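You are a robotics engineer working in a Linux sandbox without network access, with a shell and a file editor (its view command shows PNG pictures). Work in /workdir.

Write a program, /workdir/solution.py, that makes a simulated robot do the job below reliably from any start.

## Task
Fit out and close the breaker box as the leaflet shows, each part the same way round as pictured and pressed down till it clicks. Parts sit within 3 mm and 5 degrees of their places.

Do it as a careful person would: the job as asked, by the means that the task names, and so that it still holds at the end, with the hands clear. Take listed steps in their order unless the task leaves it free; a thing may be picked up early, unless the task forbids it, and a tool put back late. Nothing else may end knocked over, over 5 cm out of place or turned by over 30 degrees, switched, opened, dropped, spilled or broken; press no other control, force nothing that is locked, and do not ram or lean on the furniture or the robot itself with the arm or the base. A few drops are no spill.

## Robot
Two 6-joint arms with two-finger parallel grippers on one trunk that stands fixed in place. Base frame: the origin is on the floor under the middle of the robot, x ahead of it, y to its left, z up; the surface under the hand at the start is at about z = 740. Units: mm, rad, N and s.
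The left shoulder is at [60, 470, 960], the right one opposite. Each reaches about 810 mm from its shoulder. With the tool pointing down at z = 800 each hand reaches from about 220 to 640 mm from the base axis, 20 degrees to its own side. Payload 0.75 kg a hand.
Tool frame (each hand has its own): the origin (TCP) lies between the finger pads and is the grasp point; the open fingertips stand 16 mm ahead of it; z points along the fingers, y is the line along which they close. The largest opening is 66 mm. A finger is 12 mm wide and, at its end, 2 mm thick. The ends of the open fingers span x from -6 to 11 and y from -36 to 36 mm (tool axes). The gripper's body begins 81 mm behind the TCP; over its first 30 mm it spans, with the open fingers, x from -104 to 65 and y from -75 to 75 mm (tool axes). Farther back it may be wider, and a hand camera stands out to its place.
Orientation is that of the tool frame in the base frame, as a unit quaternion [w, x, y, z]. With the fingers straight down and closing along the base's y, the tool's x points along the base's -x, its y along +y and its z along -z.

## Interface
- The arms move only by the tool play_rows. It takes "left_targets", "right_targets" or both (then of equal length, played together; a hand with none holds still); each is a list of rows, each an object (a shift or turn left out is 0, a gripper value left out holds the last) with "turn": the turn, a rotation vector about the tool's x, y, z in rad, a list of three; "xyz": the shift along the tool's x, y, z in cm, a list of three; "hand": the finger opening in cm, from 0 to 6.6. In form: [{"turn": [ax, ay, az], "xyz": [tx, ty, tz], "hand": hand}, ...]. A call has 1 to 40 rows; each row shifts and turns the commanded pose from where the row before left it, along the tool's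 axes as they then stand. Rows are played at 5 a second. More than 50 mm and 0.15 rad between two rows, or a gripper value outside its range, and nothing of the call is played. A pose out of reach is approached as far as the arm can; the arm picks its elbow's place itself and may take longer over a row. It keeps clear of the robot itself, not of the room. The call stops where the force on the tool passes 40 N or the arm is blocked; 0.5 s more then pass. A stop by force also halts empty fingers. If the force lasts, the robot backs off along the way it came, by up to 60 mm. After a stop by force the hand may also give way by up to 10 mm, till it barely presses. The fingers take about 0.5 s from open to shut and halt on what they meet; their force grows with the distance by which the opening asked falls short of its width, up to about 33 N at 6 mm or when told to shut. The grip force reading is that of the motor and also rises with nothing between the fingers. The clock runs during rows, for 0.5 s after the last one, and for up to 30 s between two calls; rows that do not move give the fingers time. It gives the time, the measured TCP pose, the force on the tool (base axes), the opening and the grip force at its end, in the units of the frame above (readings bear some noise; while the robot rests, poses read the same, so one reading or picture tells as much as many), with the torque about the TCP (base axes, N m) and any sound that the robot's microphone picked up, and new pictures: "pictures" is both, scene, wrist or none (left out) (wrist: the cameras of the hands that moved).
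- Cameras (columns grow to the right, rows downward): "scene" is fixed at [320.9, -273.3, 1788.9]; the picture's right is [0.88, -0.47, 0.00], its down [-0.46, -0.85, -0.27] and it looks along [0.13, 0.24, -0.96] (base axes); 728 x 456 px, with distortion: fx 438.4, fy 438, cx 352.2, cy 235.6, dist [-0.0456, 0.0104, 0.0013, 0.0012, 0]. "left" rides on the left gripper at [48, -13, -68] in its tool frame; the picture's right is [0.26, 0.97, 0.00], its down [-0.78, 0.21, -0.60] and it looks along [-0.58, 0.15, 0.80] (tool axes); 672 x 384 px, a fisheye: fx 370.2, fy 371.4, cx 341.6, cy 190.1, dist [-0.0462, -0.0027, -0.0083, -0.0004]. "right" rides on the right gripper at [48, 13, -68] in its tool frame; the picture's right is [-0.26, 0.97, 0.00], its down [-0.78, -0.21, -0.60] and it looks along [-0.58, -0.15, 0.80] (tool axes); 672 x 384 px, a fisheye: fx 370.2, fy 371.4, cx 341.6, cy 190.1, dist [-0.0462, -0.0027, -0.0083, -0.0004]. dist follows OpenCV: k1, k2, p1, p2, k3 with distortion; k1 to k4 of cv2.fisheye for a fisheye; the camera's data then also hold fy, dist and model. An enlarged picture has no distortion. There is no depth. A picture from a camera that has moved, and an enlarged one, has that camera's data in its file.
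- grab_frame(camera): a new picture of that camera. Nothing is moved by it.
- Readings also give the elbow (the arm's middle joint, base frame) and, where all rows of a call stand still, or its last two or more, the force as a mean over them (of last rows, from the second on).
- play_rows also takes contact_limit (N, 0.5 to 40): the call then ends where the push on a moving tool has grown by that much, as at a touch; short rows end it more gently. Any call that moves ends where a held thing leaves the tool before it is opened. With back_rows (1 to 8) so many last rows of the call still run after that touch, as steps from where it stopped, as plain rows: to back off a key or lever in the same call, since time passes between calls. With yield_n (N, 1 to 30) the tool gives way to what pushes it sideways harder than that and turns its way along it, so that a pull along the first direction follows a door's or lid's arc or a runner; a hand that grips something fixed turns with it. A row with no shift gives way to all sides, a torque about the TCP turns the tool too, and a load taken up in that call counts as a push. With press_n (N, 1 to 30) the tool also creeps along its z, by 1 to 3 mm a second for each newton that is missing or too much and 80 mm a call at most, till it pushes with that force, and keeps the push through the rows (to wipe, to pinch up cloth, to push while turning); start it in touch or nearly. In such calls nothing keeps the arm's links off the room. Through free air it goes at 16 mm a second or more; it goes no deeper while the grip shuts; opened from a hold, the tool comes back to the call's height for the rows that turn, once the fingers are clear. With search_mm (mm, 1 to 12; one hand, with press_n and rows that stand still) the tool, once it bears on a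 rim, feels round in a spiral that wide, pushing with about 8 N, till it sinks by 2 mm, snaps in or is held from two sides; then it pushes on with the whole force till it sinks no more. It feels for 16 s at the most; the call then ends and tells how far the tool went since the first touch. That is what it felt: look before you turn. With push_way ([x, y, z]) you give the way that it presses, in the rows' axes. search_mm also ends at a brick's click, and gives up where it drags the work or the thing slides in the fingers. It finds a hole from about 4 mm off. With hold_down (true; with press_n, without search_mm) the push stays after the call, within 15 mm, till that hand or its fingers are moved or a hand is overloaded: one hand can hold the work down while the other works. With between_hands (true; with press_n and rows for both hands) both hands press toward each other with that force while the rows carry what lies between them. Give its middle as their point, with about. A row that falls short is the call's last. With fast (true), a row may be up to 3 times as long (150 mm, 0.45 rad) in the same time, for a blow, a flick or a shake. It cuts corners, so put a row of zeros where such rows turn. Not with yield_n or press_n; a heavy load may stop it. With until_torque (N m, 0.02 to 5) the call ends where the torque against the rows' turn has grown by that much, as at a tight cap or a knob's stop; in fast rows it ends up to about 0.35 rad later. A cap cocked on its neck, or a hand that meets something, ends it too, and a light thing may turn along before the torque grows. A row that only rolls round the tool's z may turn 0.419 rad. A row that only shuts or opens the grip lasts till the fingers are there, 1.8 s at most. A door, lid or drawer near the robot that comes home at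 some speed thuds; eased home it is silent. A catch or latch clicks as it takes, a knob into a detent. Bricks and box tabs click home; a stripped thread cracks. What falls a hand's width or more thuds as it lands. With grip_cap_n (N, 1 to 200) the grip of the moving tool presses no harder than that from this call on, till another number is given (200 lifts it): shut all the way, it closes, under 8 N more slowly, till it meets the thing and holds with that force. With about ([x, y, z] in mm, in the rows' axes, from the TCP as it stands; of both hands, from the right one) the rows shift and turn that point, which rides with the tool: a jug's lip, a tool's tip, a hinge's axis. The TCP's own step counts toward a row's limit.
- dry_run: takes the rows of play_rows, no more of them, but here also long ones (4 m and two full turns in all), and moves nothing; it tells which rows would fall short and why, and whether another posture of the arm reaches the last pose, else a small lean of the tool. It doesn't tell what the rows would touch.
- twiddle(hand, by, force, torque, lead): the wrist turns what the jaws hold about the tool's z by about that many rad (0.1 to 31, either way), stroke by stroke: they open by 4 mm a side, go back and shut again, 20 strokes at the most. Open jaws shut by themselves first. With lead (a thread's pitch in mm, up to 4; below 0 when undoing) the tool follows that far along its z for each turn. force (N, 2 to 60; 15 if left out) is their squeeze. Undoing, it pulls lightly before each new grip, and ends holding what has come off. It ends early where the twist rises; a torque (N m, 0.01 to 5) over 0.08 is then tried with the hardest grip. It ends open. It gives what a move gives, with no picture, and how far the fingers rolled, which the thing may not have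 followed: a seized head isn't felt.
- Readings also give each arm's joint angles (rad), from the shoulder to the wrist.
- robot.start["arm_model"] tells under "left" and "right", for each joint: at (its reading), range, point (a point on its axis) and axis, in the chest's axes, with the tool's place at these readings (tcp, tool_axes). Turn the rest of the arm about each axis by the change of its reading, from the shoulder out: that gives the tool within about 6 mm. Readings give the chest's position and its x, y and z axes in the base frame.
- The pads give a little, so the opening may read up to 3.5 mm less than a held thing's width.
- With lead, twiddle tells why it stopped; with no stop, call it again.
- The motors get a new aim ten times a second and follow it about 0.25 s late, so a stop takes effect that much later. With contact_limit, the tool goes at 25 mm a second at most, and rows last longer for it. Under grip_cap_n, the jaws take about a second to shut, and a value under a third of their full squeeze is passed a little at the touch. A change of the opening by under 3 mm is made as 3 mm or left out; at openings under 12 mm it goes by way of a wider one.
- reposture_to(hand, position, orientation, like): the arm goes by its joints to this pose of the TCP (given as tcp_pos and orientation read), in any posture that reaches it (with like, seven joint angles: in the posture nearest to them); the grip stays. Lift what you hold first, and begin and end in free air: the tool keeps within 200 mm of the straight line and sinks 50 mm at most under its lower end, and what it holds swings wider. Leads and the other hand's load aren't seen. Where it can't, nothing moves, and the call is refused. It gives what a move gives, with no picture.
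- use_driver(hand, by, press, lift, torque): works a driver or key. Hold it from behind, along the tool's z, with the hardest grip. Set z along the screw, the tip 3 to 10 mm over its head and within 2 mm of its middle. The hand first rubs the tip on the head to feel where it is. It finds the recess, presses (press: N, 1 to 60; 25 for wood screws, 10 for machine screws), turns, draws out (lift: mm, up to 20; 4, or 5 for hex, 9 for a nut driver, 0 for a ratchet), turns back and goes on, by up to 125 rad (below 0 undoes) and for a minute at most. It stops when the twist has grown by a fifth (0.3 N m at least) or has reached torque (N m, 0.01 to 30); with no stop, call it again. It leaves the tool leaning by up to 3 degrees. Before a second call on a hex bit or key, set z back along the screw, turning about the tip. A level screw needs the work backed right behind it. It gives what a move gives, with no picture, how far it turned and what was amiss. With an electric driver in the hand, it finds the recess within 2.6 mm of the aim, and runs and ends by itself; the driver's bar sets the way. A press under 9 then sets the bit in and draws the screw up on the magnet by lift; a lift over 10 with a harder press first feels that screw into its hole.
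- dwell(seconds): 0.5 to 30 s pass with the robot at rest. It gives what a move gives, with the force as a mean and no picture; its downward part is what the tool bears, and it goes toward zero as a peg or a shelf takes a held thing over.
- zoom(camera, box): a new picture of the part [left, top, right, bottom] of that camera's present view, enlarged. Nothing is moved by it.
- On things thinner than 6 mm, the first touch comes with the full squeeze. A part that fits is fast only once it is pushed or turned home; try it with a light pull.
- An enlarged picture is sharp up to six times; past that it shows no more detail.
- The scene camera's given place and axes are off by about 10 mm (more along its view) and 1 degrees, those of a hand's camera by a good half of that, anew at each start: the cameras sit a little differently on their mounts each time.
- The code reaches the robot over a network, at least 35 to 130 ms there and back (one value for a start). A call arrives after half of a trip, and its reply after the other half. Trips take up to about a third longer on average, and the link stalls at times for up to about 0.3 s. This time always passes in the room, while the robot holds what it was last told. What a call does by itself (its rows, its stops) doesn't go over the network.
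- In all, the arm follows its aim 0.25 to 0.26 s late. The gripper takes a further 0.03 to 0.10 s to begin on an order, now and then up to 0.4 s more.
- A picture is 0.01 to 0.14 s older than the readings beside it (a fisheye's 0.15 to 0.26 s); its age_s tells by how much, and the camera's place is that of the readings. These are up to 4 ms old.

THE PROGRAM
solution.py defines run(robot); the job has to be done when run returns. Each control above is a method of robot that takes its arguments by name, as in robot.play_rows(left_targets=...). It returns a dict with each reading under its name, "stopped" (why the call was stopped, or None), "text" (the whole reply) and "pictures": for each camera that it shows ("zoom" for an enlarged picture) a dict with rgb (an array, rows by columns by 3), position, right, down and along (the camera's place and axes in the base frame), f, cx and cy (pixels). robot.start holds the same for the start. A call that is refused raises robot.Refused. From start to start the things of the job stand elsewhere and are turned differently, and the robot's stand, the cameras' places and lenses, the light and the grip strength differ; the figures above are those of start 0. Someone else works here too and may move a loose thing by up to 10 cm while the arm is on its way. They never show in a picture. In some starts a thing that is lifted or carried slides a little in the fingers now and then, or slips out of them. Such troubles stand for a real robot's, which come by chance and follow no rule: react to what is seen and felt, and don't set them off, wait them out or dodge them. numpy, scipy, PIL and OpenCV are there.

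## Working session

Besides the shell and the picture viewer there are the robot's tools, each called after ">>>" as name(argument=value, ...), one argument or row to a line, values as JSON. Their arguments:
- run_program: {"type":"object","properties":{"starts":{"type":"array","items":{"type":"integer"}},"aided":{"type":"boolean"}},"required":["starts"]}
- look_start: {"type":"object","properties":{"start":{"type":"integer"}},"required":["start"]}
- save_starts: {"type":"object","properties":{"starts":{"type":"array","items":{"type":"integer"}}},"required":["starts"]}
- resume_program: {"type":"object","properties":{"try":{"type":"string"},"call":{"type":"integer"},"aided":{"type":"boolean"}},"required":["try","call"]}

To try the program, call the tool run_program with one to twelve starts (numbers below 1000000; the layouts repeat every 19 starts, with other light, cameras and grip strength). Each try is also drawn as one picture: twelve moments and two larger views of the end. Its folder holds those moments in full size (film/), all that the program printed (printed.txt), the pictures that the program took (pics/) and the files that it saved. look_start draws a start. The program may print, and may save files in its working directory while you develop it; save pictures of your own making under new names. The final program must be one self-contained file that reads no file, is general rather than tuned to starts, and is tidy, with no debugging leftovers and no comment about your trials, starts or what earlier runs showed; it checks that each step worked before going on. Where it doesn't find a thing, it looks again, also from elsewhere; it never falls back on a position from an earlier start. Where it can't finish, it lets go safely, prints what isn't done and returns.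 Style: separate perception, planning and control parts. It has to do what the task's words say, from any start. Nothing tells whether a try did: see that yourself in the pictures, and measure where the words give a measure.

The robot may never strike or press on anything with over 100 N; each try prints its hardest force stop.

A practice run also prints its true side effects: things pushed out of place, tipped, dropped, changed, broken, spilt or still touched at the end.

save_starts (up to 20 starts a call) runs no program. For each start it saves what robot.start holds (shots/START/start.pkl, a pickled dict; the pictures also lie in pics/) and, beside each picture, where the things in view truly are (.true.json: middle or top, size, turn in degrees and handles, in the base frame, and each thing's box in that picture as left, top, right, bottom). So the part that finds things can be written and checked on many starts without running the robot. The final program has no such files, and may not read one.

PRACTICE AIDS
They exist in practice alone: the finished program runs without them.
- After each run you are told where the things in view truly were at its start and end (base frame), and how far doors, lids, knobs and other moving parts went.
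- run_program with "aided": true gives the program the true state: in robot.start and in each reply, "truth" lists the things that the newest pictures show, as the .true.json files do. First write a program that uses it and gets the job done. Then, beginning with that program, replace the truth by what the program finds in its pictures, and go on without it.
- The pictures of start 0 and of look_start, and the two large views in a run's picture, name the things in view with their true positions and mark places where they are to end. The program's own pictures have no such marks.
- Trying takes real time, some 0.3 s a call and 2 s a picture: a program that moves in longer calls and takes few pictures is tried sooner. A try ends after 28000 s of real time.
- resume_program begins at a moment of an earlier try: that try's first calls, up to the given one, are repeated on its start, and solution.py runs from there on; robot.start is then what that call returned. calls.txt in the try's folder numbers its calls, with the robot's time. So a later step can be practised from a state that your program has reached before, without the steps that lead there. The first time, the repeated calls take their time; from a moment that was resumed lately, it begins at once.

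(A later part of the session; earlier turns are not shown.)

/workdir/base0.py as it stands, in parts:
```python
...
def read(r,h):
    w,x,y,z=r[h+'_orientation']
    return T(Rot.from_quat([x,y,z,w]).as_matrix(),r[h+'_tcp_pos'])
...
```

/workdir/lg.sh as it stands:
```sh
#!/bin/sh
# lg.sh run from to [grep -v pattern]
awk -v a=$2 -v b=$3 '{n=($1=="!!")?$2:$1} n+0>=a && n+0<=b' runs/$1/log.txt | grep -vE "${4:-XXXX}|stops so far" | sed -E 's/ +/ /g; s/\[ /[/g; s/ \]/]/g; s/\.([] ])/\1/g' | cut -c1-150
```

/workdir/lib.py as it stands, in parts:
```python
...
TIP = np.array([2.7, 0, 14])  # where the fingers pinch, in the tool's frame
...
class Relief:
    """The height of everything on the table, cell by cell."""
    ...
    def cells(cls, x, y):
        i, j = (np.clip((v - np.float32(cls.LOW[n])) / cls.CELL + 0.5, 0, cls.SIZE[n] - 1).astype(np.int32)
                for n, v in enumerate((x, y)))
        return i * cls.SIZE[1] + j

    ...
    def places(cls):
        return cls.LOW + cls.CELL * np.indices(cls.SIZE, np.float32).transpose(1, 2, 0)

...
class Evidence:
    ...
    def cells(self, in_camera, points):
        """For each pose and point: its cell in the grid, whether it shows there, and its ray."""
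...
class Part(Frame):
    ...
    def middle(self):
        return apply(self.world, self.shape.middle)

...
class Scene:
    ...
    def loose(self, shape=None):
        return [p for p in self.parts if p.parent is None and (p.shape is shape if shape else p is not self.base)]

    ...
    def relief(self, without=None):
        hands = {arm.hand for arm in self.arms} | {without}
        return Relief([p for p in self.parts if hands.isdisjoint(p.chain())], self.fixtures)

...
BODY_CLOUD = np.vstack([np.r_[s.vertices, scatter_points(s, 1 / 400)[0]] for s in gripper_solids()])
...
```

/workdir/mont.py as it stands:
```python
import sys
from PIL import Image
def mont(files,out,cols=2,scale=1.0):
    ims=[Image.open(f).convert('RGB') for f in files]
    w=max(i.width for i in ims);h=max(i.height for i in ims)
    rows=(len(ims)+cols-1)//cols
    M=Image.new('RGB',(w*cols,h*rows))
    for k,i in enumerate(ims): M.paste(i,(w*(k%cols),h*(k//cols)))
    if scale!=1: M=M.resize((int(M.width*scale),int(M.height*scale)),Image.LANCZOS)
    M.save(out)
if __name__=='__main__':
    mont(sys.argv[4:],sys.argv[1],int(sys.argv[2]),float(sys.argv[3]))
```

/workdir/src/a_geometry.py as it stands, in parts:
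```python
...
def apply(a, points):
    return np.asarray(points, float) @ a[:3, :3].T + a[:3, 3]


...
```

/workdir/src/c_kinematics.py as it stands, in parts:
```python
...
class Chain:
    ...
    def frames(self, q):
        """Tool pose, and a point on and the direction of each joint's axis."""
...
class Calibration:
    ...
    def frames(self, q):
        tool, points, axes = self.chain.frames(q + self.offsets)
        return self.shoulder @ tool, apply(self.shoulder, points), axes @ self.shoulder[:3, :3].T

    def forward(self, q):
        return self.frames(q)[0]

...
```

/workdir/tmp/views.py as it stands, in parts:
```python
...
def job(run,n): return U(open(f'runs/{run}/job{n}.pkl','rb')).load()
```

```bash
cd /workdir && ./lg.sh 030_start124 270 312 "glance|held|  fit|lower"; sed -n 288,296p runs/030_start124/calls.txt | cut -c1-300; grep -E "^(29[0-5]) " runs/030_start124/joints.txt | cut -c1-300
```

```text
 !! 270 ['heard: snap'] None
270 press 14.00 [0.3 0.7 0] [0.2 -0.8 13.8] 51.00
273 ===== t=408 real=477 cpu=36 mem=278 main switch
275 base? 0.49 0.46 [-0.3 -0.5 0] <base [16 0 22] t2/2 err [0.6 0.2 -0.3] dy0> v275
278 travel right [0.6 -0.2 3] reach 371.73
280 travel left [-0.6 -1.8 0.1] reach 446.09
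282 lying <main sw [137 361 18] t90/90 err [-0.5 0.4 0.2]> v282 left 45.00 4.76
287 at grasp [0.5 -0.1 -0.5] [-5.1 -0.2 0.7]
288 gripped 45.00 44.60 [0.3 -1.4 -0.4]
289 lifted 30 [-0.6 -0.3 26.3]
291 carrying <main sw [137 360 45] t90/90 err [0.6 -0.2 0.9]> v291
291 shift in hand [0.5 -0.1 -0.3 -0.7 -0.2 -0.5]
291 put False [22.5 279 0] [0 0 1]
 !! 293 ['stopped (left hand): the force on the tool passed its limit at 40 N (the readings are from after the stop); the commanded pose is now the me
293 SETBACK the left arm was stopped: stopped (left hand): the force on the tool passed its limit at 40 N (the readings are from after the stop); the 
297 carrying <main sw [40 278 94] t2/2 err [0.5 -0.5 0.3] dy1> v297
300 travel left [-1.1 0.3 -2.5] reach 445.62
302 carrying <main sw [22 279 28] t90/90 err [0.4 -0.8 1]> v302
302 lined up [-0 0.2 -2.1]
310 travel left [0.1 -1 1.4] reach 371.95
311 base? 0.52 0.49 [-0.1 -0.1 0] <base [16 0 22] t2> v311
288 440.3 s play_rows
289 442.1 s play_rows
290 442.8 s play_rows
291 442.9 s zoom
292 451.7 s play_rows
293 452.8 s reposture_to
294 453.6 s play_rows
295 454.6 s play_rows
296 455.4 s play_rows
290 1 pick 1 0 1 0.1240 0.5650 1.7030 0.2090 0.3230 -0.2790 0.1237 0.5222 1.6892 0.2046 0.3237 -0.2702 0.1237 0.5222 1.6892 0.2046 0.3237 -0.2702 0.1240 0.5650 1.7030 0.2090 0.3230 -0.2790 1.0700 -0.5700 -10.5000
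292 1 swing 27 1 1 0.1240 0.5650 1.7030 0.2090 0.3230 -0.2790 0.1237 0.5222 1.6892 0.2046 0.3237 -0.2702 -0.0631 0.7304 1.6466 1.1800 1.2012 0.8188 -0.0610 0.6840 1.6410 1.1750 1.2110 0.8880 -15.0000 1.3000 35.9000
294 1 put_away 1 0 1 -0.0590 0.6820 1.6410 1.1760 1.2100 0.8970 -0.0590 0.6820 1.6410 1.1760 1.2100 0.8970 -0.0590 0.6626 1.6343 1.1826 1.2115 0.8973 -0.0590 0.6810 1.6410 1.1780 1.2100 0.8880 4.8000 0.3000 -7.2000
295 1 glide 2 0 1 -0.0590 0.6810 1.6410 1.1780 1.2100 0.8880 -0.0590 0.6626 1.6343 1.1826 1.2115 0.8973 -0.0590 0.6202 1.6350 1.1744 1.2246 0.9156 -0.0590 0.6460 1.6410 1.1780 1.2160 0.8990 9.6000 0.5000 -9.5000
```

```bash
cd /workdir && ls runs/030_start124/v029* runs/030_start124/v030*; grep -n "survey" runs/030_start124/log.txt | cut -c1-900 | head -3; python3 mont.py tmp/m.png 2 1 runs/030_start124/v0291.jpg runs/030_start124/v0297.jpg runs/030_start124/v0302.jpg runs/030_start124/v0282.jpg
```

```text
runs/030_start124/v0291.jpg
runs/030_start124/v0297.jpg
runs/030_start124/v0302.jpg
21:34 survey v34 <cover [  70. -278.   33.] t0/0 err [-0.4  1.9  2.8] dy0> <main sw [136. 361.  19.] t90/90 err [-0.7  0.4  1.3]> <safety  [ 81. 187.  36.] t3/4 err [-0.1  0.2 -1.8] dy-0> <orange  [-65. 280.  37.] t1/0 err [-0.3  0.5  1.9] dy-0> <green b [-65. 180.  36.] t1/0 err [-0.3  0.3  0.6] dy-0> <green b [-65. 330.  36.] t1/0 err [-0.3  0.5  0.7] dy-0> <black b [-65. 230.  37.] t0/0 err [-0.2  0.5  1.6] dy-0> <black b [-65. 380.  37.] t1/0 err [-0.4  0.4  1.5] dy-0> <busbar [-111.    1.   18.] t2/0 err [-0.5  1.2  2.7] dy0> <neutral [ -60. -205.   15.] t0/0 err [-0.1  0.   0.2] dy-0> <earth b [ -60. -300.   15.] t0/0 err [-0.2 -0.4 -0. ] dy-0> <cable e [-122. -185.    9.] t3/0 err [-0.3 -0.1 -0.1] dy0> <cable e [-122. -250.    9.] t2/0 err [-0.3  0.  -0.2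] dy0> <blankin [-122. -325.    6.] t0/0 err [-0.1  0.1 -0.1] dy-0> <blankin [-142. -404.    6.] t1/0 err [-0.2  0.  -0.4] dy1>
252:320 survey v320 <cover [  70. -278.   33.] t0/0 err [-0.4  1.9  2.8] dy0> <main sw [ 22. 280.  20.] t90/90 err [-0.   0.4  2. ]> <safety  [ 81. 187.  36.] t3/4 err [-0.1  0.2 -1.8] dy-0> <orange  [-65. 280.  37.] t1/0 err [-0.3  0.5  1.9] dy-0> <green b [-65. 180.  36.] t1/0 err [-0.3  0.3  0.6] dy-0> <green b [-65. 330.  36.] t1/0 err [-0.3  0.5  0.7] dy-0> <black b [-65. 230.  37.] t0/0 err [-0.2  0.5  1.6] dy-0> <black b [-65. 380.  37.] t1/0 err [-0.4  0.4  1.5] dy-0> <busbar [-111.    1.   18.] t2/0 err [0.5 1.2 2.7] dy0> <blankin [-122. -325.    6.] t0/0 err [-0.1  0.1 -0.1] dy-0> <blankin [-142. -404.    6.] t1/0 err [-0.2  0.  -0.4] dy0>
```

View /workdir/tmp/m.png

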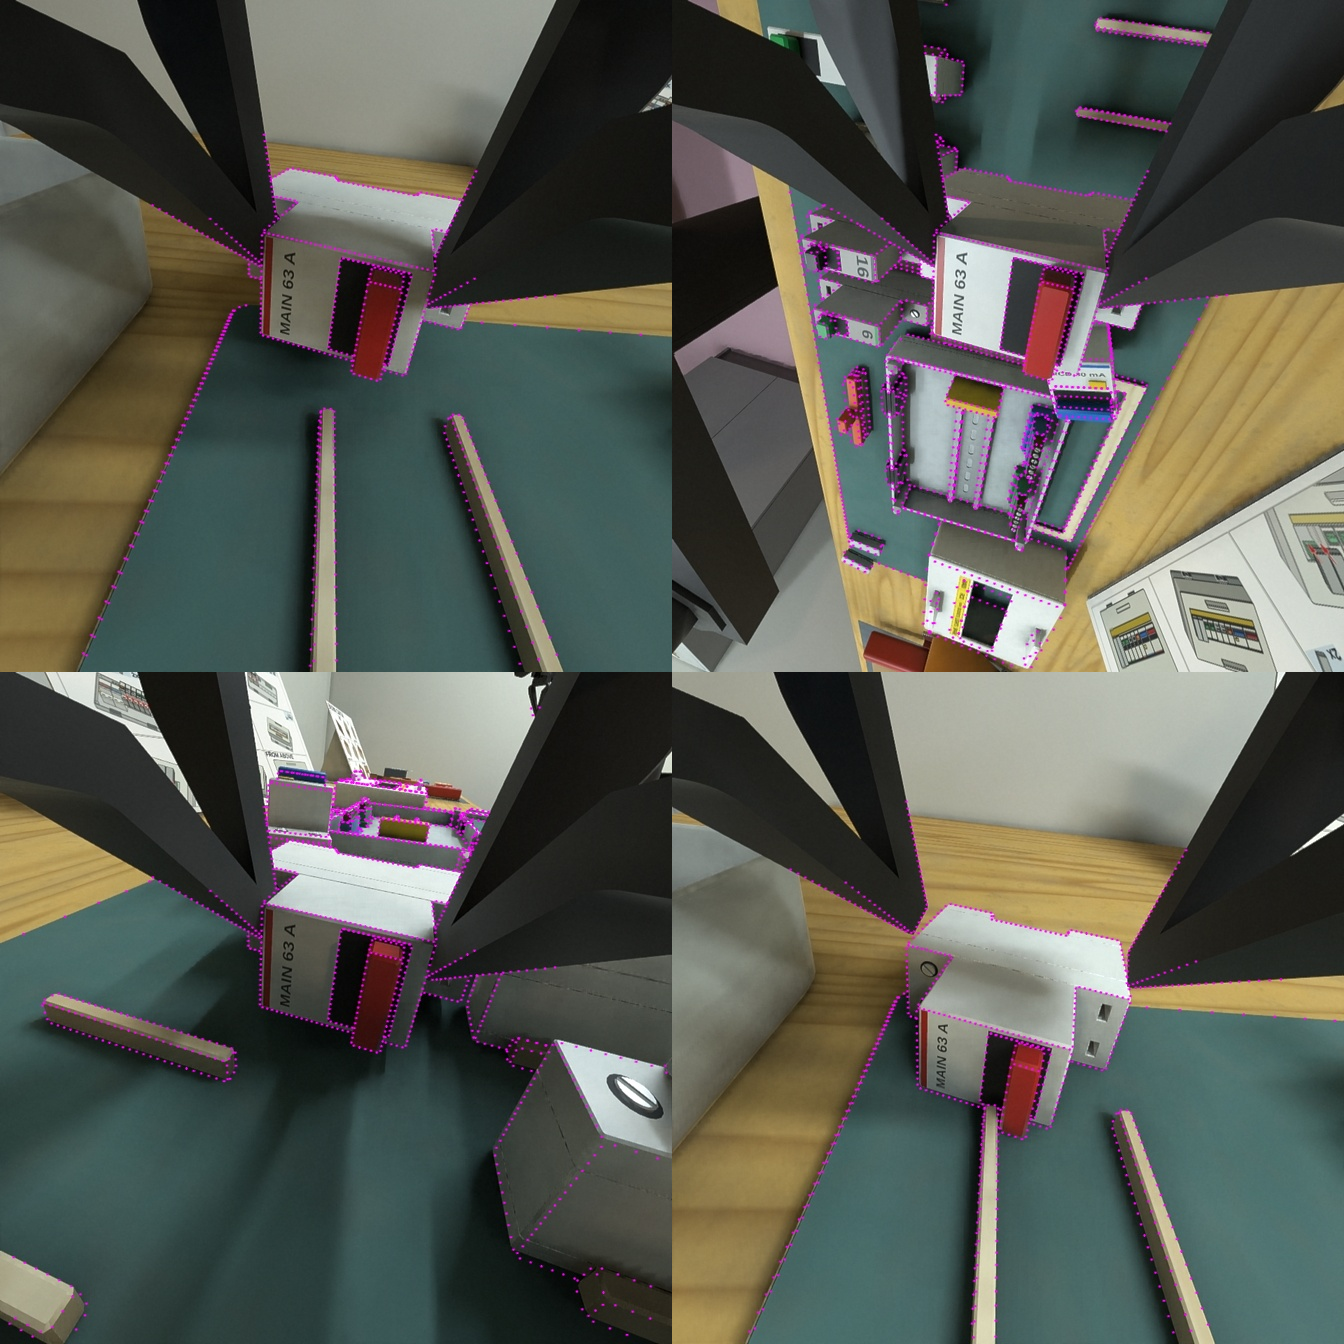

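```bash
cd /workdir && cat > tmp/c.py <<'E'
exec(open('tmp/views.py').read())
J=job('030_start124',273); sc=J.scene; a=sc.arms[0]
for q in ([-0.0610,0.6840,1.6410,1.1750,1.2110,0.8880],):
    t=a.model.forward(np.array(q)); print(t, apply(t,TIP))
    P=apply(t,BODY_CLOUD); H=sc.relief().heights
    gap=P[:,2]-H.ravel()[Relief.cells(P[:,0],P[:,1])]
    for i in np.argsort(gap)[:5]: print(P[i],gap[i],BODY_CLOUD[i])
    s=P[P[:,1]>420]; print(s[np.argsort(s[:,2])[:4]])
    print(a.model.frames(np.array(q))[1])
im=cv2.applyColorMap(np.uint8(np.clip(H*2+30,0,255)),cv2.COLORMAP_JET)
for p in P: cv2.circle(im,tuple(((p[:2]-Relief.LOW)/1.5).astype(int)[::-1].tolist()),1,(255,255,255),-1)
cv2.imwrite('tmp/m.png',im[::-1,::-1])
print(sc.robot_pose)
E
python3 - < tmp/c.py; ls runs/030_start124/v003*; grep -n "def find_fixtures\|fixtures" src/*.py | head -20
```

```text
[[  0.02  -1.     0.02  34.77]
 [ -0.49  -0.02  -0.87 301.64]
 [  0.87   0.    -0.49 102.62]
 [  0.     0.     0.     1.  ]] [ 35.08 288.14  98.03]
[ 53.26 436.78  64.12] 72.11748638280059 [-100.  -22.  -98.]
[  9.27 435.69  64.33] 72.32954013626244 [-100.   22.  -98.]
[ 52.22 442.27  64.42] 72.42015833613387 [-102.47  -21.1  -102.94]
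[ 26.72 442.98  64.62] 72.6157857796772 [-103.07    4.37 -104.14]
[  9.1  442.69  64.75] 72.75199434945436 [-103.1    22.   -104.29]
[[ 53.26 436.78  64.12]
 [  9.27 435.69  64.33]
 [ 52.22 442.27  64.42]
 [ 26.72 442.98  64.62]]
[[-422.63  451.12  213.77]
 [-422.63  451.12  213.77]
 [-186.47  463.82  407.79]
 [  30.97  475.15  201.46]
 [  30.97  475.15  201.46]
 [  30.97  475.15  201.46]]
[[   1.      0.01   -0.01 -469.77]
 [  -0.01    1.     -0.     -4.33]
 [   0.01    0.      1.   -750.84]
 [   0.      0.      0.      1.  ]]
runs/030_start124/v0034.jpg
src/f_scene.py:18:        self.fixtures = Relief([self.board]).heights
src/f_scene.py:39:        return Relief([p for p in self.parts if hands.isdisjoint(p.chain())], self.fixtures)
src/f_scene.py:200:        self.fixtures = Relief([self.board], np.float32(heights)).heights
src/g_plan.py:313:        relief = Relief([Part(BASE, station)], scene.fixtures)
```

View /workdir/tmp/m.png

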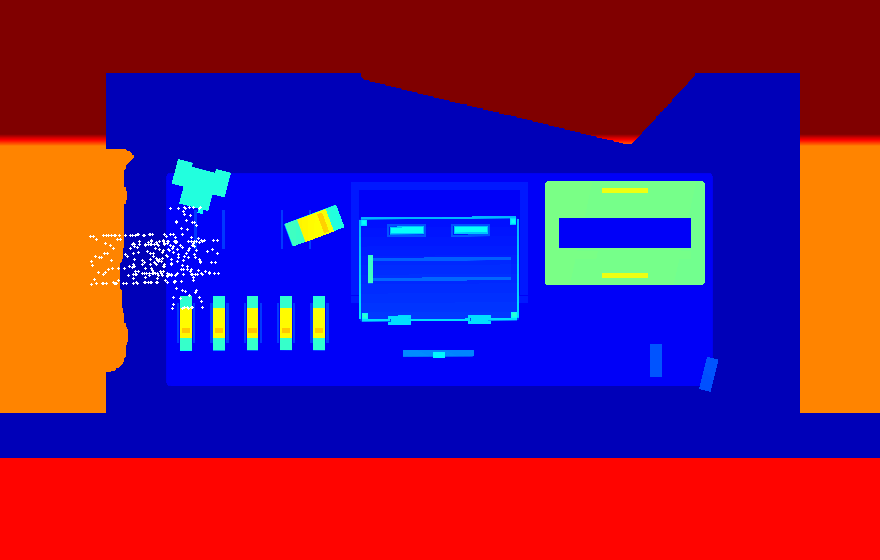

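```bash
cd /workdir && cat src/f_scene.py
```

```text
# ======================================================================================
# Perception: the whole scene
# ======================================================================================

class Scene:
    """What lies where, as far as the cameras have shown it."""

    AREA = np.array([[-230, -540], [310, 500]])

    def __init__(self, robot):
        self.robot, self.lens = robot, robot.start['pictures']['scene']
        self.board = Frame(pose(), None, board_solids())
        self.base = Part(BASE, NEST)
        self.parts, self.arms, self.phantoms = [self.base], [], []
        self.camera = Camera(shifted(camera_pose(self.lens), [-520, 0, -748]), Frame(pose()))
        self.fixtures = Relief([self.board]).heights

    @property
    def robot_pose(self):
        return self.camera.world @ inv(camera_pose(self.lens))

    def loose(self, shape=None):
        return [p for p in self.parts if p.parent is None and (p.shape is shape if shape else p is not self.base)]

    def fitted(self):
        return [p for p in self.parts if p.parent is self.base]

    def part_in(self, place):
        return next((p for p in self.fitted() if np.linalg.norm(p.local[:3, 3] - place) < 5), None)

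    def bodies(self, without=None):
        things = [p for p in self.parts if without not in p.chain()]
        return [self.board] + things + [f for arm in self.arms for f in arm.fingers + arm.links]

    def relief(self, without=None):
        hands = {arm.hand for arm in self.arms} | {without}
        return Relief([p for p in self.parts if hands.isdisjoint(p.chain())], self.fixtures)

    def zoom(self, low, high):
        """A picture from the scene camera of a block of space; None if that lies outside its view."""
        lens, size = self.lens, np.array(self.lens['rgb'].shape[1::-1])
        points = apply(inv(self.camera.world), list(itertools.product(*zip(low, high))))
        matrix = np.array([[lens['f'], 0, lens['cx']], [0, lens.get('fy', lens['f']), lens['cy']], [0, 0, 1]])
        pixels = cv2.projectPoints(points, 0 * X, 0 * X, matrix, np.array(lens.get('dist', np.zeros(5))))[0][:, 0]
        first, last = np.clip([pixels.min(0), pixels.max(0)], 0, size)
        if (last - first).min() < 8:
            return None
        extent = np.maximum(last - first, size / 6)
        first = np.clip((first + last - extent) / 2, 0, size - extent)
        return self.robot.zoom(camera='scene', box=[int(v) for v in (*first, *(first + extent))])['pictures']['zoom']

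    def find_board(self):
        """Works out the scene camera's pose over the board."""
        origin, bodies = self.camera.parent, self.bodies()
        view = View(self.zoom((-260, -480, 0), (260, 480, 0)), self.camera)
        align(view, bodies, origin, spread((60, 60, 15), (1, 1, 2)))
        align(view, bodies, origin, spread(15, 1), 4)
        views = [View(self.zoom((-170, y - 150, 0), (170, y + 150, 0)), self.camera) for y in (-280, 0, 280)]
        refine(views, bodies, bodies, {origin: (origin.local, spread(15, 1.5))}, (12, 8, 8, 5, 3, 2, 2))
        return agreement(views, bodies, [self.board])[0]

    def find_base(self):
        """Looks from above whether the base has slid, and where to."""
        base, bodies, rng = self.base, self.bodies(), np.random.default_rng(0)
        view = View(self.zoom(base.middle - (130, 170, 0), base.middle + (130, 170, 0)), self.camera)
        traced, before = [base] + self.fitted(), base.local
        results = [(0.2, before)]
        top = next((p for p in traced if p.shape is COVER), base)
        evidence, seeds = Evidence(view, self.bodies(base)), before[None]
        for size in (1, 0.4, 0.15, 0.06):
            steps = rng.normal(size=(1000, 3)) * (30, 30, 8 * DEG) * size
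            poses = np.repeat(seeds, 1000 // len(seeds), 0) @ pose(steps * (X + Y), Rotation.from_rotvec(steps * Z).as_matrix())
            seeds = poses[np.argsort(-evidence.score(top.shape, poses @ inv(before) @ top.world, 1.5))[:10]]
        for base.local, tilt in ((before, 0.2), (seeds[0], 1)):
            leeway = base.leeway((4, 4, 1.5 * tilt), (tilt, tilt, 2))
            refine([view], bodies, traced, {base: (base.local, leeway)}, (12, 8, 8, 5, 3, 2))
            results.append((agreement([view], bodies, traced)[0] / (1 + tilt / 10), base.local))
        base.local = max(results, key=lambda r: r[0])[1]
        trace('  base?', *[r[0] for r in results[1:]], (base.local - before)[:3, 3], base, view)
        shift, turn = apart(before, base.local)
        if shift < 1.8 and turn < 1.2 * DEG:
            base.local = before

    def mosaic(self):
        """The table from the scene camera as if that looked straight down, a millimetre to a pixel."""
        (x0, y0), (x1, y1) = self.AREA
        x, y, height = self.camera.world[:3, 3]
        camera = Camera(pose([x, y, height], np.array([Y, X, -Z]).T))
        camera.tint = self.camera.tint
        rgb = np.zeros((x1 - x0, y1 - y0, 3), np.uint8)
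        for rows, columns in itertools.product(np.array_split(np.arange(x0, x1), 2), np.array_split(np.arange(y0, y1), 4)):
            tile = self.zoom((rows[0], columns[0], 0), (rows[-1], columns[-1], 0))
            if tile is not None:
                points = apply(inv(self.camera.world), rows[:, None, None] * X + columns[:, None] * Y)
                pixels = tile['f'] * points[..., :2] / points[..., 2:] + (tile['cx'], tile['cy'])
                rgb[np.ix_(rows - x0, columns - y0)] = sample(tile['rgb'], pixels)
        return View({'rgb': rgb, 'f': height, 'cx': y - y0, 'cy': x - x0}, camera)

    def missing(self, shape):
        return sum(s is shape for s, _ in LEAFLET) + (shape is BASE) - sum(p.shape is shape for p in self.parts)

    def discover(self, view):
        """Looks in a view for the parts that are not accounted for."""
        for shape in 2 * LARGEST_FIRST:
            for material in dict.fromkeys((shape.mark, shape.material)):
                if self.missing(shape):
                    self.parts += self.look_for(shape, material, view, self.missing(shape))

    def look_for(self, shape, material, view, count):
        heights, evidence, finds = self.relief().without_ridges(), Evidence(view, self.bodies(), 2), {}
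        ambiguous = any(self.missing(other) for other in LARGEST_FIRST if other is not shape and other.radius == shape.radius)
        guesses = [guess_poses(shape, material, evidence, heights, pixel)
                   for pixel in evidence.leads(shape, material, count + 3)] + guess_stands(shape, evidence)
        for score, seeds in sorted(guesses, key=lambda guess: -guess[0]):
            trace('lead', shape.name, seeds[0][:3, 3].round(), score)
            if score < 0.4 or sum(fit > 0.12 + 0.2 * score for fit in finds.values()) >= count:
                break
            part = Part(shape, seeds[0])
            part.close_up = self.zoom(part.middle - shape.radius, part.middle + shape.radius * (X + Y))
            views = [View(part.close_up, self.camera)] if part.close_up else []
            views += [view] if view.camera.parent or not views else []
            fit, mark = locate(part, views, self.bodies(), heights, seeds)
            fit *= near_board(part.middle) * (mark > 0.3 or not ambiguous)
            fit *= 0.5 if apply(part.world, shape.corners)[:, 2].min() > 30 and abs(part.middle[1]) > 130 else 1
            misled = 0 if view.camera.parent else sum(np.linalg.norm(part.middle - at) < 20 for at in self.phantoms)
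            part.local = max(part.local @ shape.twins, key=lambda placed: placed[2, 2])
            part.fit = fit  # DEV
            rivals = [other for other in finds if np.linalg.norm(other.middle - part.middle) < 0.6 * shape.radius]
            if fit > 0.17 and misled < 2 and all(fit / 2 ** misled > finds[other] for other in rivals):
                finds = {other: finds[other] for other in finds if other not in rivals} | {part: fit / 2 ** misled}
        return sorted(finds, key=finds.get, reverse=True)[:count]

    def strays(self, view):
        """The lying parts that a view does not show where they were."""
        bodies = self.bodies()
        evidence, result = Evidence(view, bodies, 2), []
        for part in self.loose():
            cells = cv2.erode(np.uint8(evidence.owners == bodies.index(part)), disc(0.8)) > 0
            cells &= cv2.dilate(np.uint8(evidence.materials == OTHER), disc(6)) == 0
            wrong = (evidence.explained[cells] < 0.15).sum() / (cells.sum() + 6)
            trace('    stray?', part.shape.name, cells.sum(), wrong) if wrong > 0.2 else 0
            if wrong > (0.25 if part.shape is COVER else 0.45):
                result.append(part)
        return result

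    def overview(self):
        return View(self.zoom((-200, -440, 0), (220, 420, 0)), self.camera)

    def confirm(self, part):
        """Fits a lying part to a new close-up.  Returns whether it may be there: one that is hidden may."""
        part.close_up = self.zoom(part.middle - part.shape.radius, part.middle + part.shape.radius * (X + Y))
        if part.close_up:
            view = View(part.close_up, self.camera)
            if Evidence(view, self.bodies(part)).support(part)[0] > 0.45:
                return self.relocate(part, [view])
        part.close_up = None
        return True

    def dismiss(self, part):
        """Forgets a part that proved not to be there, and notes the place so as not to be misled again."""
        self.parts.remove(part)
        self.phantoms.append(part.middle)

    def relocate(self, part, views):
        before, others = part.local, self.bodies(part)
        fit = locate(part, views, others, self.relief(part).without_ridges(), np.array([before] * 5))[0]
        found = fit > 0.13 and agreement(views[:1], others + [part], [part], 4)[0] > 0.2
        part.local = part.shape.nearest(part.local, before) if found else before
        return found

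    def survey(self, doubtful=()):
        """Finds the parts that are missing or have moved; the doubtful ones get a close look."""
        view = self.mosaic()
        for part in [p for p in self.loose() if p in doubtful] + [p for p in self.strays(view) if p not in doubtful]:
            if not self.confirm(part):
                self.parts.remove(part)
        self.discover(view)
        self.map_surroundings(view)
        trace('survey', view, *self.loose())
        return view  # DEV

    def map_surroundings(self, view):
        """Marks as tall whatever stands beside the board, what lies out of view, and the robot's stand."""
        evidence, places = Evidence(view, self.bodies(), 2), Relief.places()
        foreign = evidence.explained < 0.2
        foreign &= np.maximum(view.likeness(YELLOW, evidence.grid), view.likeness(PINE, evidence.grid)) <= view.likeness(
            WHITE, evidence.grid) + 0.1
        x, y = np.moveaxis(view.on_plane(evidence.grid, 0)[..., :2], -1, 0)
        foreign &= (x > -190) & ((x > 175) | (abs(y) > 425))
        _, labels, stats, _ = cv2.connectedComponentsWithStats(cv2.morphologyEx(np.uint8(foreign), cv2.MORPH_OPEN, disc(2)))
        foreign = np.uint8((labels > 0) & (stats[labels, cv2.CC_STAT_AREA] > 400))
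        foreign = sample(cv2.morphologyEx(foreign, cv2.MORPH_CLOSE, disc(10)), (places - self.AREA[0])[..., ::-1] / 2) > 0
        x = places[..., 0]
        foreign |= (x > -200) & ((places < self.AREA[0]) | (places > self.AREA[1])).any(-1)
        heights = np.where(foreign, 80 + 1.8 * np.maximum(x - 200, 0), -8)
        stand = apply(self.robot_pose, [210, 0, 845])
        heights[x < stand[0]] = stand[2]
        self.fixtures = Relief([self.board], np.float32(heights)).heights


def find_fingers(arm, view):
    """Tells the arm's model how its camera sits on its mount, if the outlines of both fingers can be fitted."""
    model, results = arm.model, []
    offsets = sorted(itertools.product((0, -1, 1), (0, -1, 1), range(-3, 4)), key=np.linalg.norm)
    for start in [model.mount] + list(model.nominal[1] @ pose(np.multiply(offsets, (7, 7, 9)))):
        arm.camera.local = start
        information = refine([view], arm.fingers, arm.fingers, {arm.camera: (start, spread((7, 7, 12), 0.7))},
                             (40, 30, 20, 12, 8, 5, 3, 2) if results else (5, 3, 2, 2))
        results.append((min(agreement([view], arm.fingers, [f])[0] for f in arm.fingers), arm.camera.local, information))
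        if results[-1][0] > 0.33:
            break
    fit, mount, information = max(results, key=lambda r: r[0])
    trace('fingers', arm.name, fit, len(results), difference(model.nominal[1], mount)[:3])
    if fit > 0.24:
        model.add_mount(mount, information)
    arm.place_frames()


def glance(scene, arm, base_doubt=1):
    """A view from the hand's camera, by which the arm's model and the base's pose are corrected."""
    picture = scene.robot.zoom(camera=arm.name, box=[75, 0, 615, 200])['pictures']['zoom']
    view, model, base = View(picture, arm.camera, arm.links), arm.model, scene.base
    if len(model.mounts) < 3 and not arm.load:
        find_fingers(arm, view)
    bodies, doubt = scene.bodies(), model.doubt(arm.q)
    traced = [scene.board, base] + [p for p in scene.fitted() if p.shape.material == WHITE]
    priors = {arm.hand: (arm.tool, 2 * doubt),
              base: (base.local, base_doubt ** 2 * base.leeway((0.8, 0.8, 0.15), (0.1, 0.15, 0.4)))}
    if np.trace(doubt[:3, :3]) + 150 ** 2 * np.trace(doubt[3:, 3:]) > 5 ** 2:
        align(view, bodies, arm.hand, doubt)
    information = refine([view], bodies, traced, priors, (12 * base_doubt, 12, 8, 5, 3, 2))
    fit, count = agreement([view], bodies, traced)
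    trace('glance', arm.name, fit, count, (arm.tool - priors[arm.hand][0])[:3, 3], 'base', base.local[:3, 3], rotvec(base.local) / DEG)
    if fit > 0.2 and count > 40:
        shared = information[:6, 6:] @ np.linalg.solve(information[6:, 6:] + np.linalg.inv(priors[base][1]), information[6:, :6])
        model.add_sighting(arm.q, arm.tool, information[:6, :6] - shared)
        arm.correction = (arm.q, difference(model.forward(arm.q), arm.camera.world @ inv(model.mount)))
    else:
        base.local = priors[base][0]
    arm.place_frames()
    return view


def check_way_round(scene, part, view):
    """Turns the busbar, whose sides look much alike, end for end if the views so far speak for that."""
    bodies, fits = scene.bodies(), []
    ways = part.local @ BUSBAR_WAYS
    for way in ways:
        fits.append(0)
        for start in way @ pose(np.outer((-1.6, 0, 1.6), X)):
            part.local = start
            refine([view], bodies, [part], {part: (start, part.leeway((1.5, 1.5, 1), 3))}, (12, 8, 5, 3, 2), 4)
            fits[-1] = max(fits[-1], agreement([view], bodies, [part], 4)[0])
    margin = part.margin + fits[0] - fits[1]
    trace('  way round', *fits, margin)
    part.local, part.margin = ways[int(margin < 0)], abs(margin)
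    if margin < 0:
        part.gripped = part.local


def refit_held(scene, part, view):
    """Finds how a part sits between the fingers, where it can swing and slide, downward above all."""
    others, shape, hand, results = scene.bodies(part), part.shape, part.parent.world, []
    evidence, rng = Evidence(view, others, 5), np.random.default_rng(0)
    seeds = sunk = pose(np.outer((0, -10, -20, -30), hand[2, :3])) @ part.gripped
    for size in (1, 0.5, 0.25, 0.12):
        steps = rng.normal(size=(800 // len(seeds), len(seeds), 3)) * (6, 22 * DEG, 6) * size
        swings = Rotation.from_rotvec((steps * Y).reshape(-1, 3)).as_matrix().reshape(*steps.shape, 3)
        poses = (pose(TIP + steps * (X + Z), swings) @ pose(-TIP) @ seeds).reshape(-1, 4, 4)
        seeds = poses[np.argsort(-evidence.score(shape, hand @ poses, 1.5))[:10]]
    for start, play in [(part.gripped, 0.6), (seeds[0], 1.5)] + [(placed, 3) for placed in sunk]:
        carry, part.local = adjoint(inv(start) @ pose(TIP)), start
        leeway = carry @ spread((play, 0.4, play), (1, 2 + play, 1)) @ carry.T
        refine([view], others + [part], [part], {part: (start, leeway)}, (12, 8, 5, 3, 2) if play < 2 else (24, 16, 8, 5, 3, 2))
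        slide = hand[:3, :3] @ (apply(start, shape.middle) - apply(part.gripped, shape.middle))
        oddness = np.linalg.norm(slide / (25, 25, 25 if slide[2] > 0 else 70)) + apart(start, part.gripped)[1]
        if not results or within_solids(apply_all(inv(part.local)[None], TIP[None]), shape.solids, 4).any():
            results.append((agreement([view], others + [part], [part])[0] / (1 + oddness), part.local))
    trace('  held', *[r[0] for r in results], '|', *[apart(part.gripped, r[1])[0] for r in results])
    (fit, part.local), (best_fit, best) = results[0], max(results, key=lambda r: r[0])
    if best_fit > 1.25 * fit + 0.03:
        part.local = part.gripped = best
```

```bash
cd /workdir && cat > tmp/c.py <<'E'
exec(open('tmp/views.py').read())
pl=Relief.places()
for r in sorted(glob.glob('runs/02[89]_*')+glob.glob('runs/030_*')):
    js=sorted(int(re.findall(r'job(\d+)',f)[0]) for f in glob.glob(r+'/job*.pkl'))
    if not js: continue
    sc=job(r[5:],js[0]).scene; H=sc.fixtures
    m=(H>70)&(abs(pl[...,0])<150)&(pl[...,0]>apply(sc.robot_pose,[215,0,845])[0])
    y=pl[m][:,1]
    print(r[5:],int(r.split('start')[1])%19,'left %.0f right %.0f'%(y[y>0].min(),y[y<0].max()),'parts', [ (p.shape.name[:3],p.middle[:2].round().tolist()) for p in sc.loose() if p.middle[1]>345 and 'sw' in p.shape.name])
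E
python3 - < tmp/c.py; grep -h -o '"name": "[a-z ]*tub[^}]*' shots/*/pics/*scene*.true.json | cut -c1-200 | head -8;  grep -h -A22 'tub' shots/11/pics/*scene*.true.json | tr -d ' \n' | cut -c1-500
```

```text
028_start101 6 left 456 right -542 parts []
028_start105 10 left 453 right -542 parts [('mai', [137.0, 361.0])]
028_start108 13 left 452 right -542 parts []
028_start112 17 left 453 right -542 parts []
028_start114 0 left 453 right -542 parts []
028_start118 4 left 453 right -542 parts []
028_start120 6 left 456 right -542 parts [('mai', [75.0, 345.0])]
028_start121 7 left 465 right -542 parts []
028_start126 12 left 453 right -542 parts []
028_start128 14 left 456 right -542 parts [('mai', [138.0, 346.0])]
028_start97 2 left 453 right -542 parts []
029_start115 1 left 453 right -542 parts [('mai', [75.0, 345.0])]
029_start117 3 left 453 right -542 parts [('mai', [169.0, 351.0])]
029_start119 5 left 453 right -542 parts [('mai', [75.0, 345.0])]
029_start122 8 left 453 right -542 parts []
029_start123 9 left 456 right -542 parts [('mai', [148.0, 348.0])]
029_start129 15 left 453 right -542 parts []
029_start130 16 left 453 right -542 parts []
029_start132 18 left 456 right -542 parts []
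029_start133 0 left 453 right -542 parts []
029_start145 12 left 453 right -542 parts []
030_start107 12 left 453 right -542 parts []
030_start112 17 left 453 right -542 parts []
030_start114 0 left 453 right -542 parts []
030_start115 1 left 453 right -542 parts [('mai', [75.0, 345.0])]
030_start120 6 left 456 right -542 parts [('mai', [75.0, 345.0])]
030_start122 8 left 453 right -542 parts []
030_start124 10 left 468 right -542 parts [('mai', [136.0, 361.0])]
030_start125 11 left 456 right -542 parts []
030_start127 13 left 453 right -542 parts []
030_start129 15 left 453 right -542 parts []
030_start130 16 left 453 right -542 parts []
```

```bash
cd /workdir && ./lg.sh 030_start114 880 935 "glance|held |  fit" | head -60; python3 tmp/ins.py "entry" "030" | cut -c1-200
```

```text
880 lower 0.00 [1 -0.9 0.3] [-2.2 0.6 4.2]
880 at grasp [1 -0.9 0.3] [-2.2 0.6 4.2]
881 gripped 17.80 17.30 [1.2 -0.6 0.3]
882 lifted 30 [-0.9 -0.2 29.9]
884 carrying <green b [-66 329 65] t1/1 err [0.1 0.2 0] dy0> v884
884 shift in hand [0.2 0.1 -0.4 1.2 0.1 0.1]
884 put False [-96 108 0] [0 0 1]
886 travel left [-1.4 -0.5 -1.9] reach 511.14
888 carrying <green b [-98 108 45] t0/1 err [0.5 0.1 -0] dy-0> v888
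888 lined up [-1.5 -0 -2.3]
889 lower 6.93 [-2.1 1.4 4.2] [-8.1 9.3 2]
889 lower 4.12 [-2.1 1.4 4.2] [-8.1 9.3 2]
890 lower 1.31 [-1.5 1.3 0.3] [-6.1 8.9 5]
891 lower -1.50 [-1.2 1 0.3] [-6.4 7.8 8.5]
897 travel left [1 -0.9 2.2] reach 371.50
900 travel right [-1.2 -1.5 -1.5] reach 508.68
902 lying <green b [-97 108 35] t1/0 err [0.5 -0.7 0.4] dy0> v902 right 45.00 0.53
904 lower 5.26 [1.5 0.5 6.9] [-1.9 -3 3.7]
905 lower 2.63 [1.3 1 7.3] [1.3 1.2 3.6]
905 at grasp [1.3 1 7.3] [1.3 1.2 3.6]
911 travel right [-1 0.6 2.1] reach 370.66
912 base? 0.48 0.44 [-0 0.3 -0] <base [56 1 19] t0> v912
922 survey v922 <cover [70 -280 30] t0/0 err [-0.1 -0.1 0] dy-0> <green b [-98 109 35] t0/0 err [-0.1 -0.1 0.5] dy0> <busbar [-110 -1 18] t1/0 err [-0
924 base? 0.48 0.44 [-0 0.4 -0] <base [56 1 19] t0> v924
927 travel right [0 0.7 -1.4] reach 522.26
929 lying <green b [-98 109 35] t0/0 err [0 -0.3 -0.4] dy0> v929 right 45.00 0.98
931 lower 5.31 [0.1 -0.2 4.8] [-5 -4.7 3.4]
932 lower 2.65 [0.3 -0.3 3.6] [-5.3 -5.5 3.2]
933 lower 0.00 [0.1 -0.9 -0] [-7.1 -7.9 3.6]
933 at grasp [0.1 -0.9 -0] [-7.1 -7.9 3.6]
934 gripped 45.00 44.20 [-0 0.3 -0]
935 lifted 30 [-0.3 0.4 28.2]
030/107 108 cab l 575 L(0.6,-1.2,2)pp*18[0.7,-0.6,1.2]
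030/107 177 cab r 545 L(1.2,-0.4,-0)ppppppTLTTLTTLT
030/107 288 cab r 545 L(1.5,-0.1,15)w12(0.8,-1.1,0)p*14[0.9,-1.1,-0.9]
030/112 110 cab l 533 L(0.3,-1.2,1)p*14[0.1,0.0,-0.8]
030/112 184 cab l 559 L(0.2,-1.0,2)pppp*26[-0.5,-0.3,-0.8]
030/114 81 cab r 552 L(-0.1,1.1,2)pp*18[0.3,0.5,0.4]
030/114 148 cab r 536 L(2.8,0.5,18)w17w17w17w17w17w17L(0.5,1.2,-1)ppppppTLTTLTTLT
030/114 275 cab r 538 L(-0.1,1.4,14)w13w6(-0.0,0.6,0)pp*18[0.1,0.3,-1.5]
030/115 110 cab l 538 L(0.3,-0.2,0)pp*18[0.7,0.4,-0.8]
030/115 176 cab r 564 L(2.0,2.6,19)w17w8(0.2,0.2,0)ppppppTLTTLTTLT
030/115 285 cab r 562 L(2.9,0.9,17)w15w9(0.0,0.4,1)pp*18[0.3,-0.3,-0.4]
030/120 83 cab l 431 L(0.2,-0.9,1)p*14[-0.4,-1.2,-0.6]
030/120 122 cab r 549 L(-0.2,0.6,0)pp*18[-0.4,0.3,0.3]
030/122 108 cab l 540 L(0.7,-1.2,1)p*14[0.0,-1.1,0.1]
030/122 177 cab l 566 L(2.1,-0.5,18)w18w19w18w17w17w17L(1.5,-1.8,26)w18w17w18w17w17w16L(2.6,-0.5,17)w18w18w17w17w17w16L(2.5,-0.9,18)w18w18w18w17w16w14SB
030/122 304 cab l 562 L(-0.7,-0.2,-1)ppppppTLTTTLTTLTTLTTLTT
030/122 470 cab l 567 L(2.0,-1.5,18)w18w18w17w17w16w16L(1.1,-1.8,17)w16w12(-1.1,-2.1,-1)pppppppSB
030/122 648 cab l 567 L(0.9,-1.2,0)pp*18[0.7,-1.0,-0.3]
030/124 78 cab r 573 L(0.0,0.6,1)ppp*22[-1.0,1.4,-1.6]
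030/124 115 cab r 536 L(2.2,1.3,16)w13(0.5,-0.7,0)pp*18[-0.6,-0.6,-2.0]
030/125 114 cab l 565 L(1.2,-1.0,17)w12(0.0,0.0,2)p*14[0.1,0.0,1.0]
030/125 181 cab r 554 L(1.5,-0.1,16)w11(1.0,0.7,2)pp*18[0.6,-0.5,-0.8]
030/127 84 cab l 472 L(1.0,-0.7,13)w13w13w13w13w12w11L(1.7,-1.1,15)w15w14w15w13w13w9L(0.9,-1.7,9)w10w9w8w8w7w6L(0.9,-1.8,9)w9w9w9w8w8w8SB
030/127 221 cab l 536 L(1.1,-0.7,2)pp*18[0.1,-0.4,-0.2]
030/127 316 cab l 543 L(-0.1,-1.4,-1)ppppppTLTTTLTTLTT
030/127 424 cab l 538 L(1.0,-1.1,1)ppp*22[0.2,-0.8,-0.0]
030/129 108 cab l 516 L(0.5,-1.4,0)pp*18[0.9,-0.9,0.5]
030/129 172 cab r 541 L(-0.1,0.7,1)pp*18[0.0,0.8,-0.5]
030/130 106 cab l 565 L(1.1,0.9,17)w17w7(1.0,0.5,1)pppp*26[0.8,0.7,0.0]
030/130 174 cab l 555 LTTLT
030/130 227 cab l 515 LTTTTLTTLT
030/130 336 cab r 536 L(2.3,0.5,1)pp*18[1.1,-0.2,-1.7]
```

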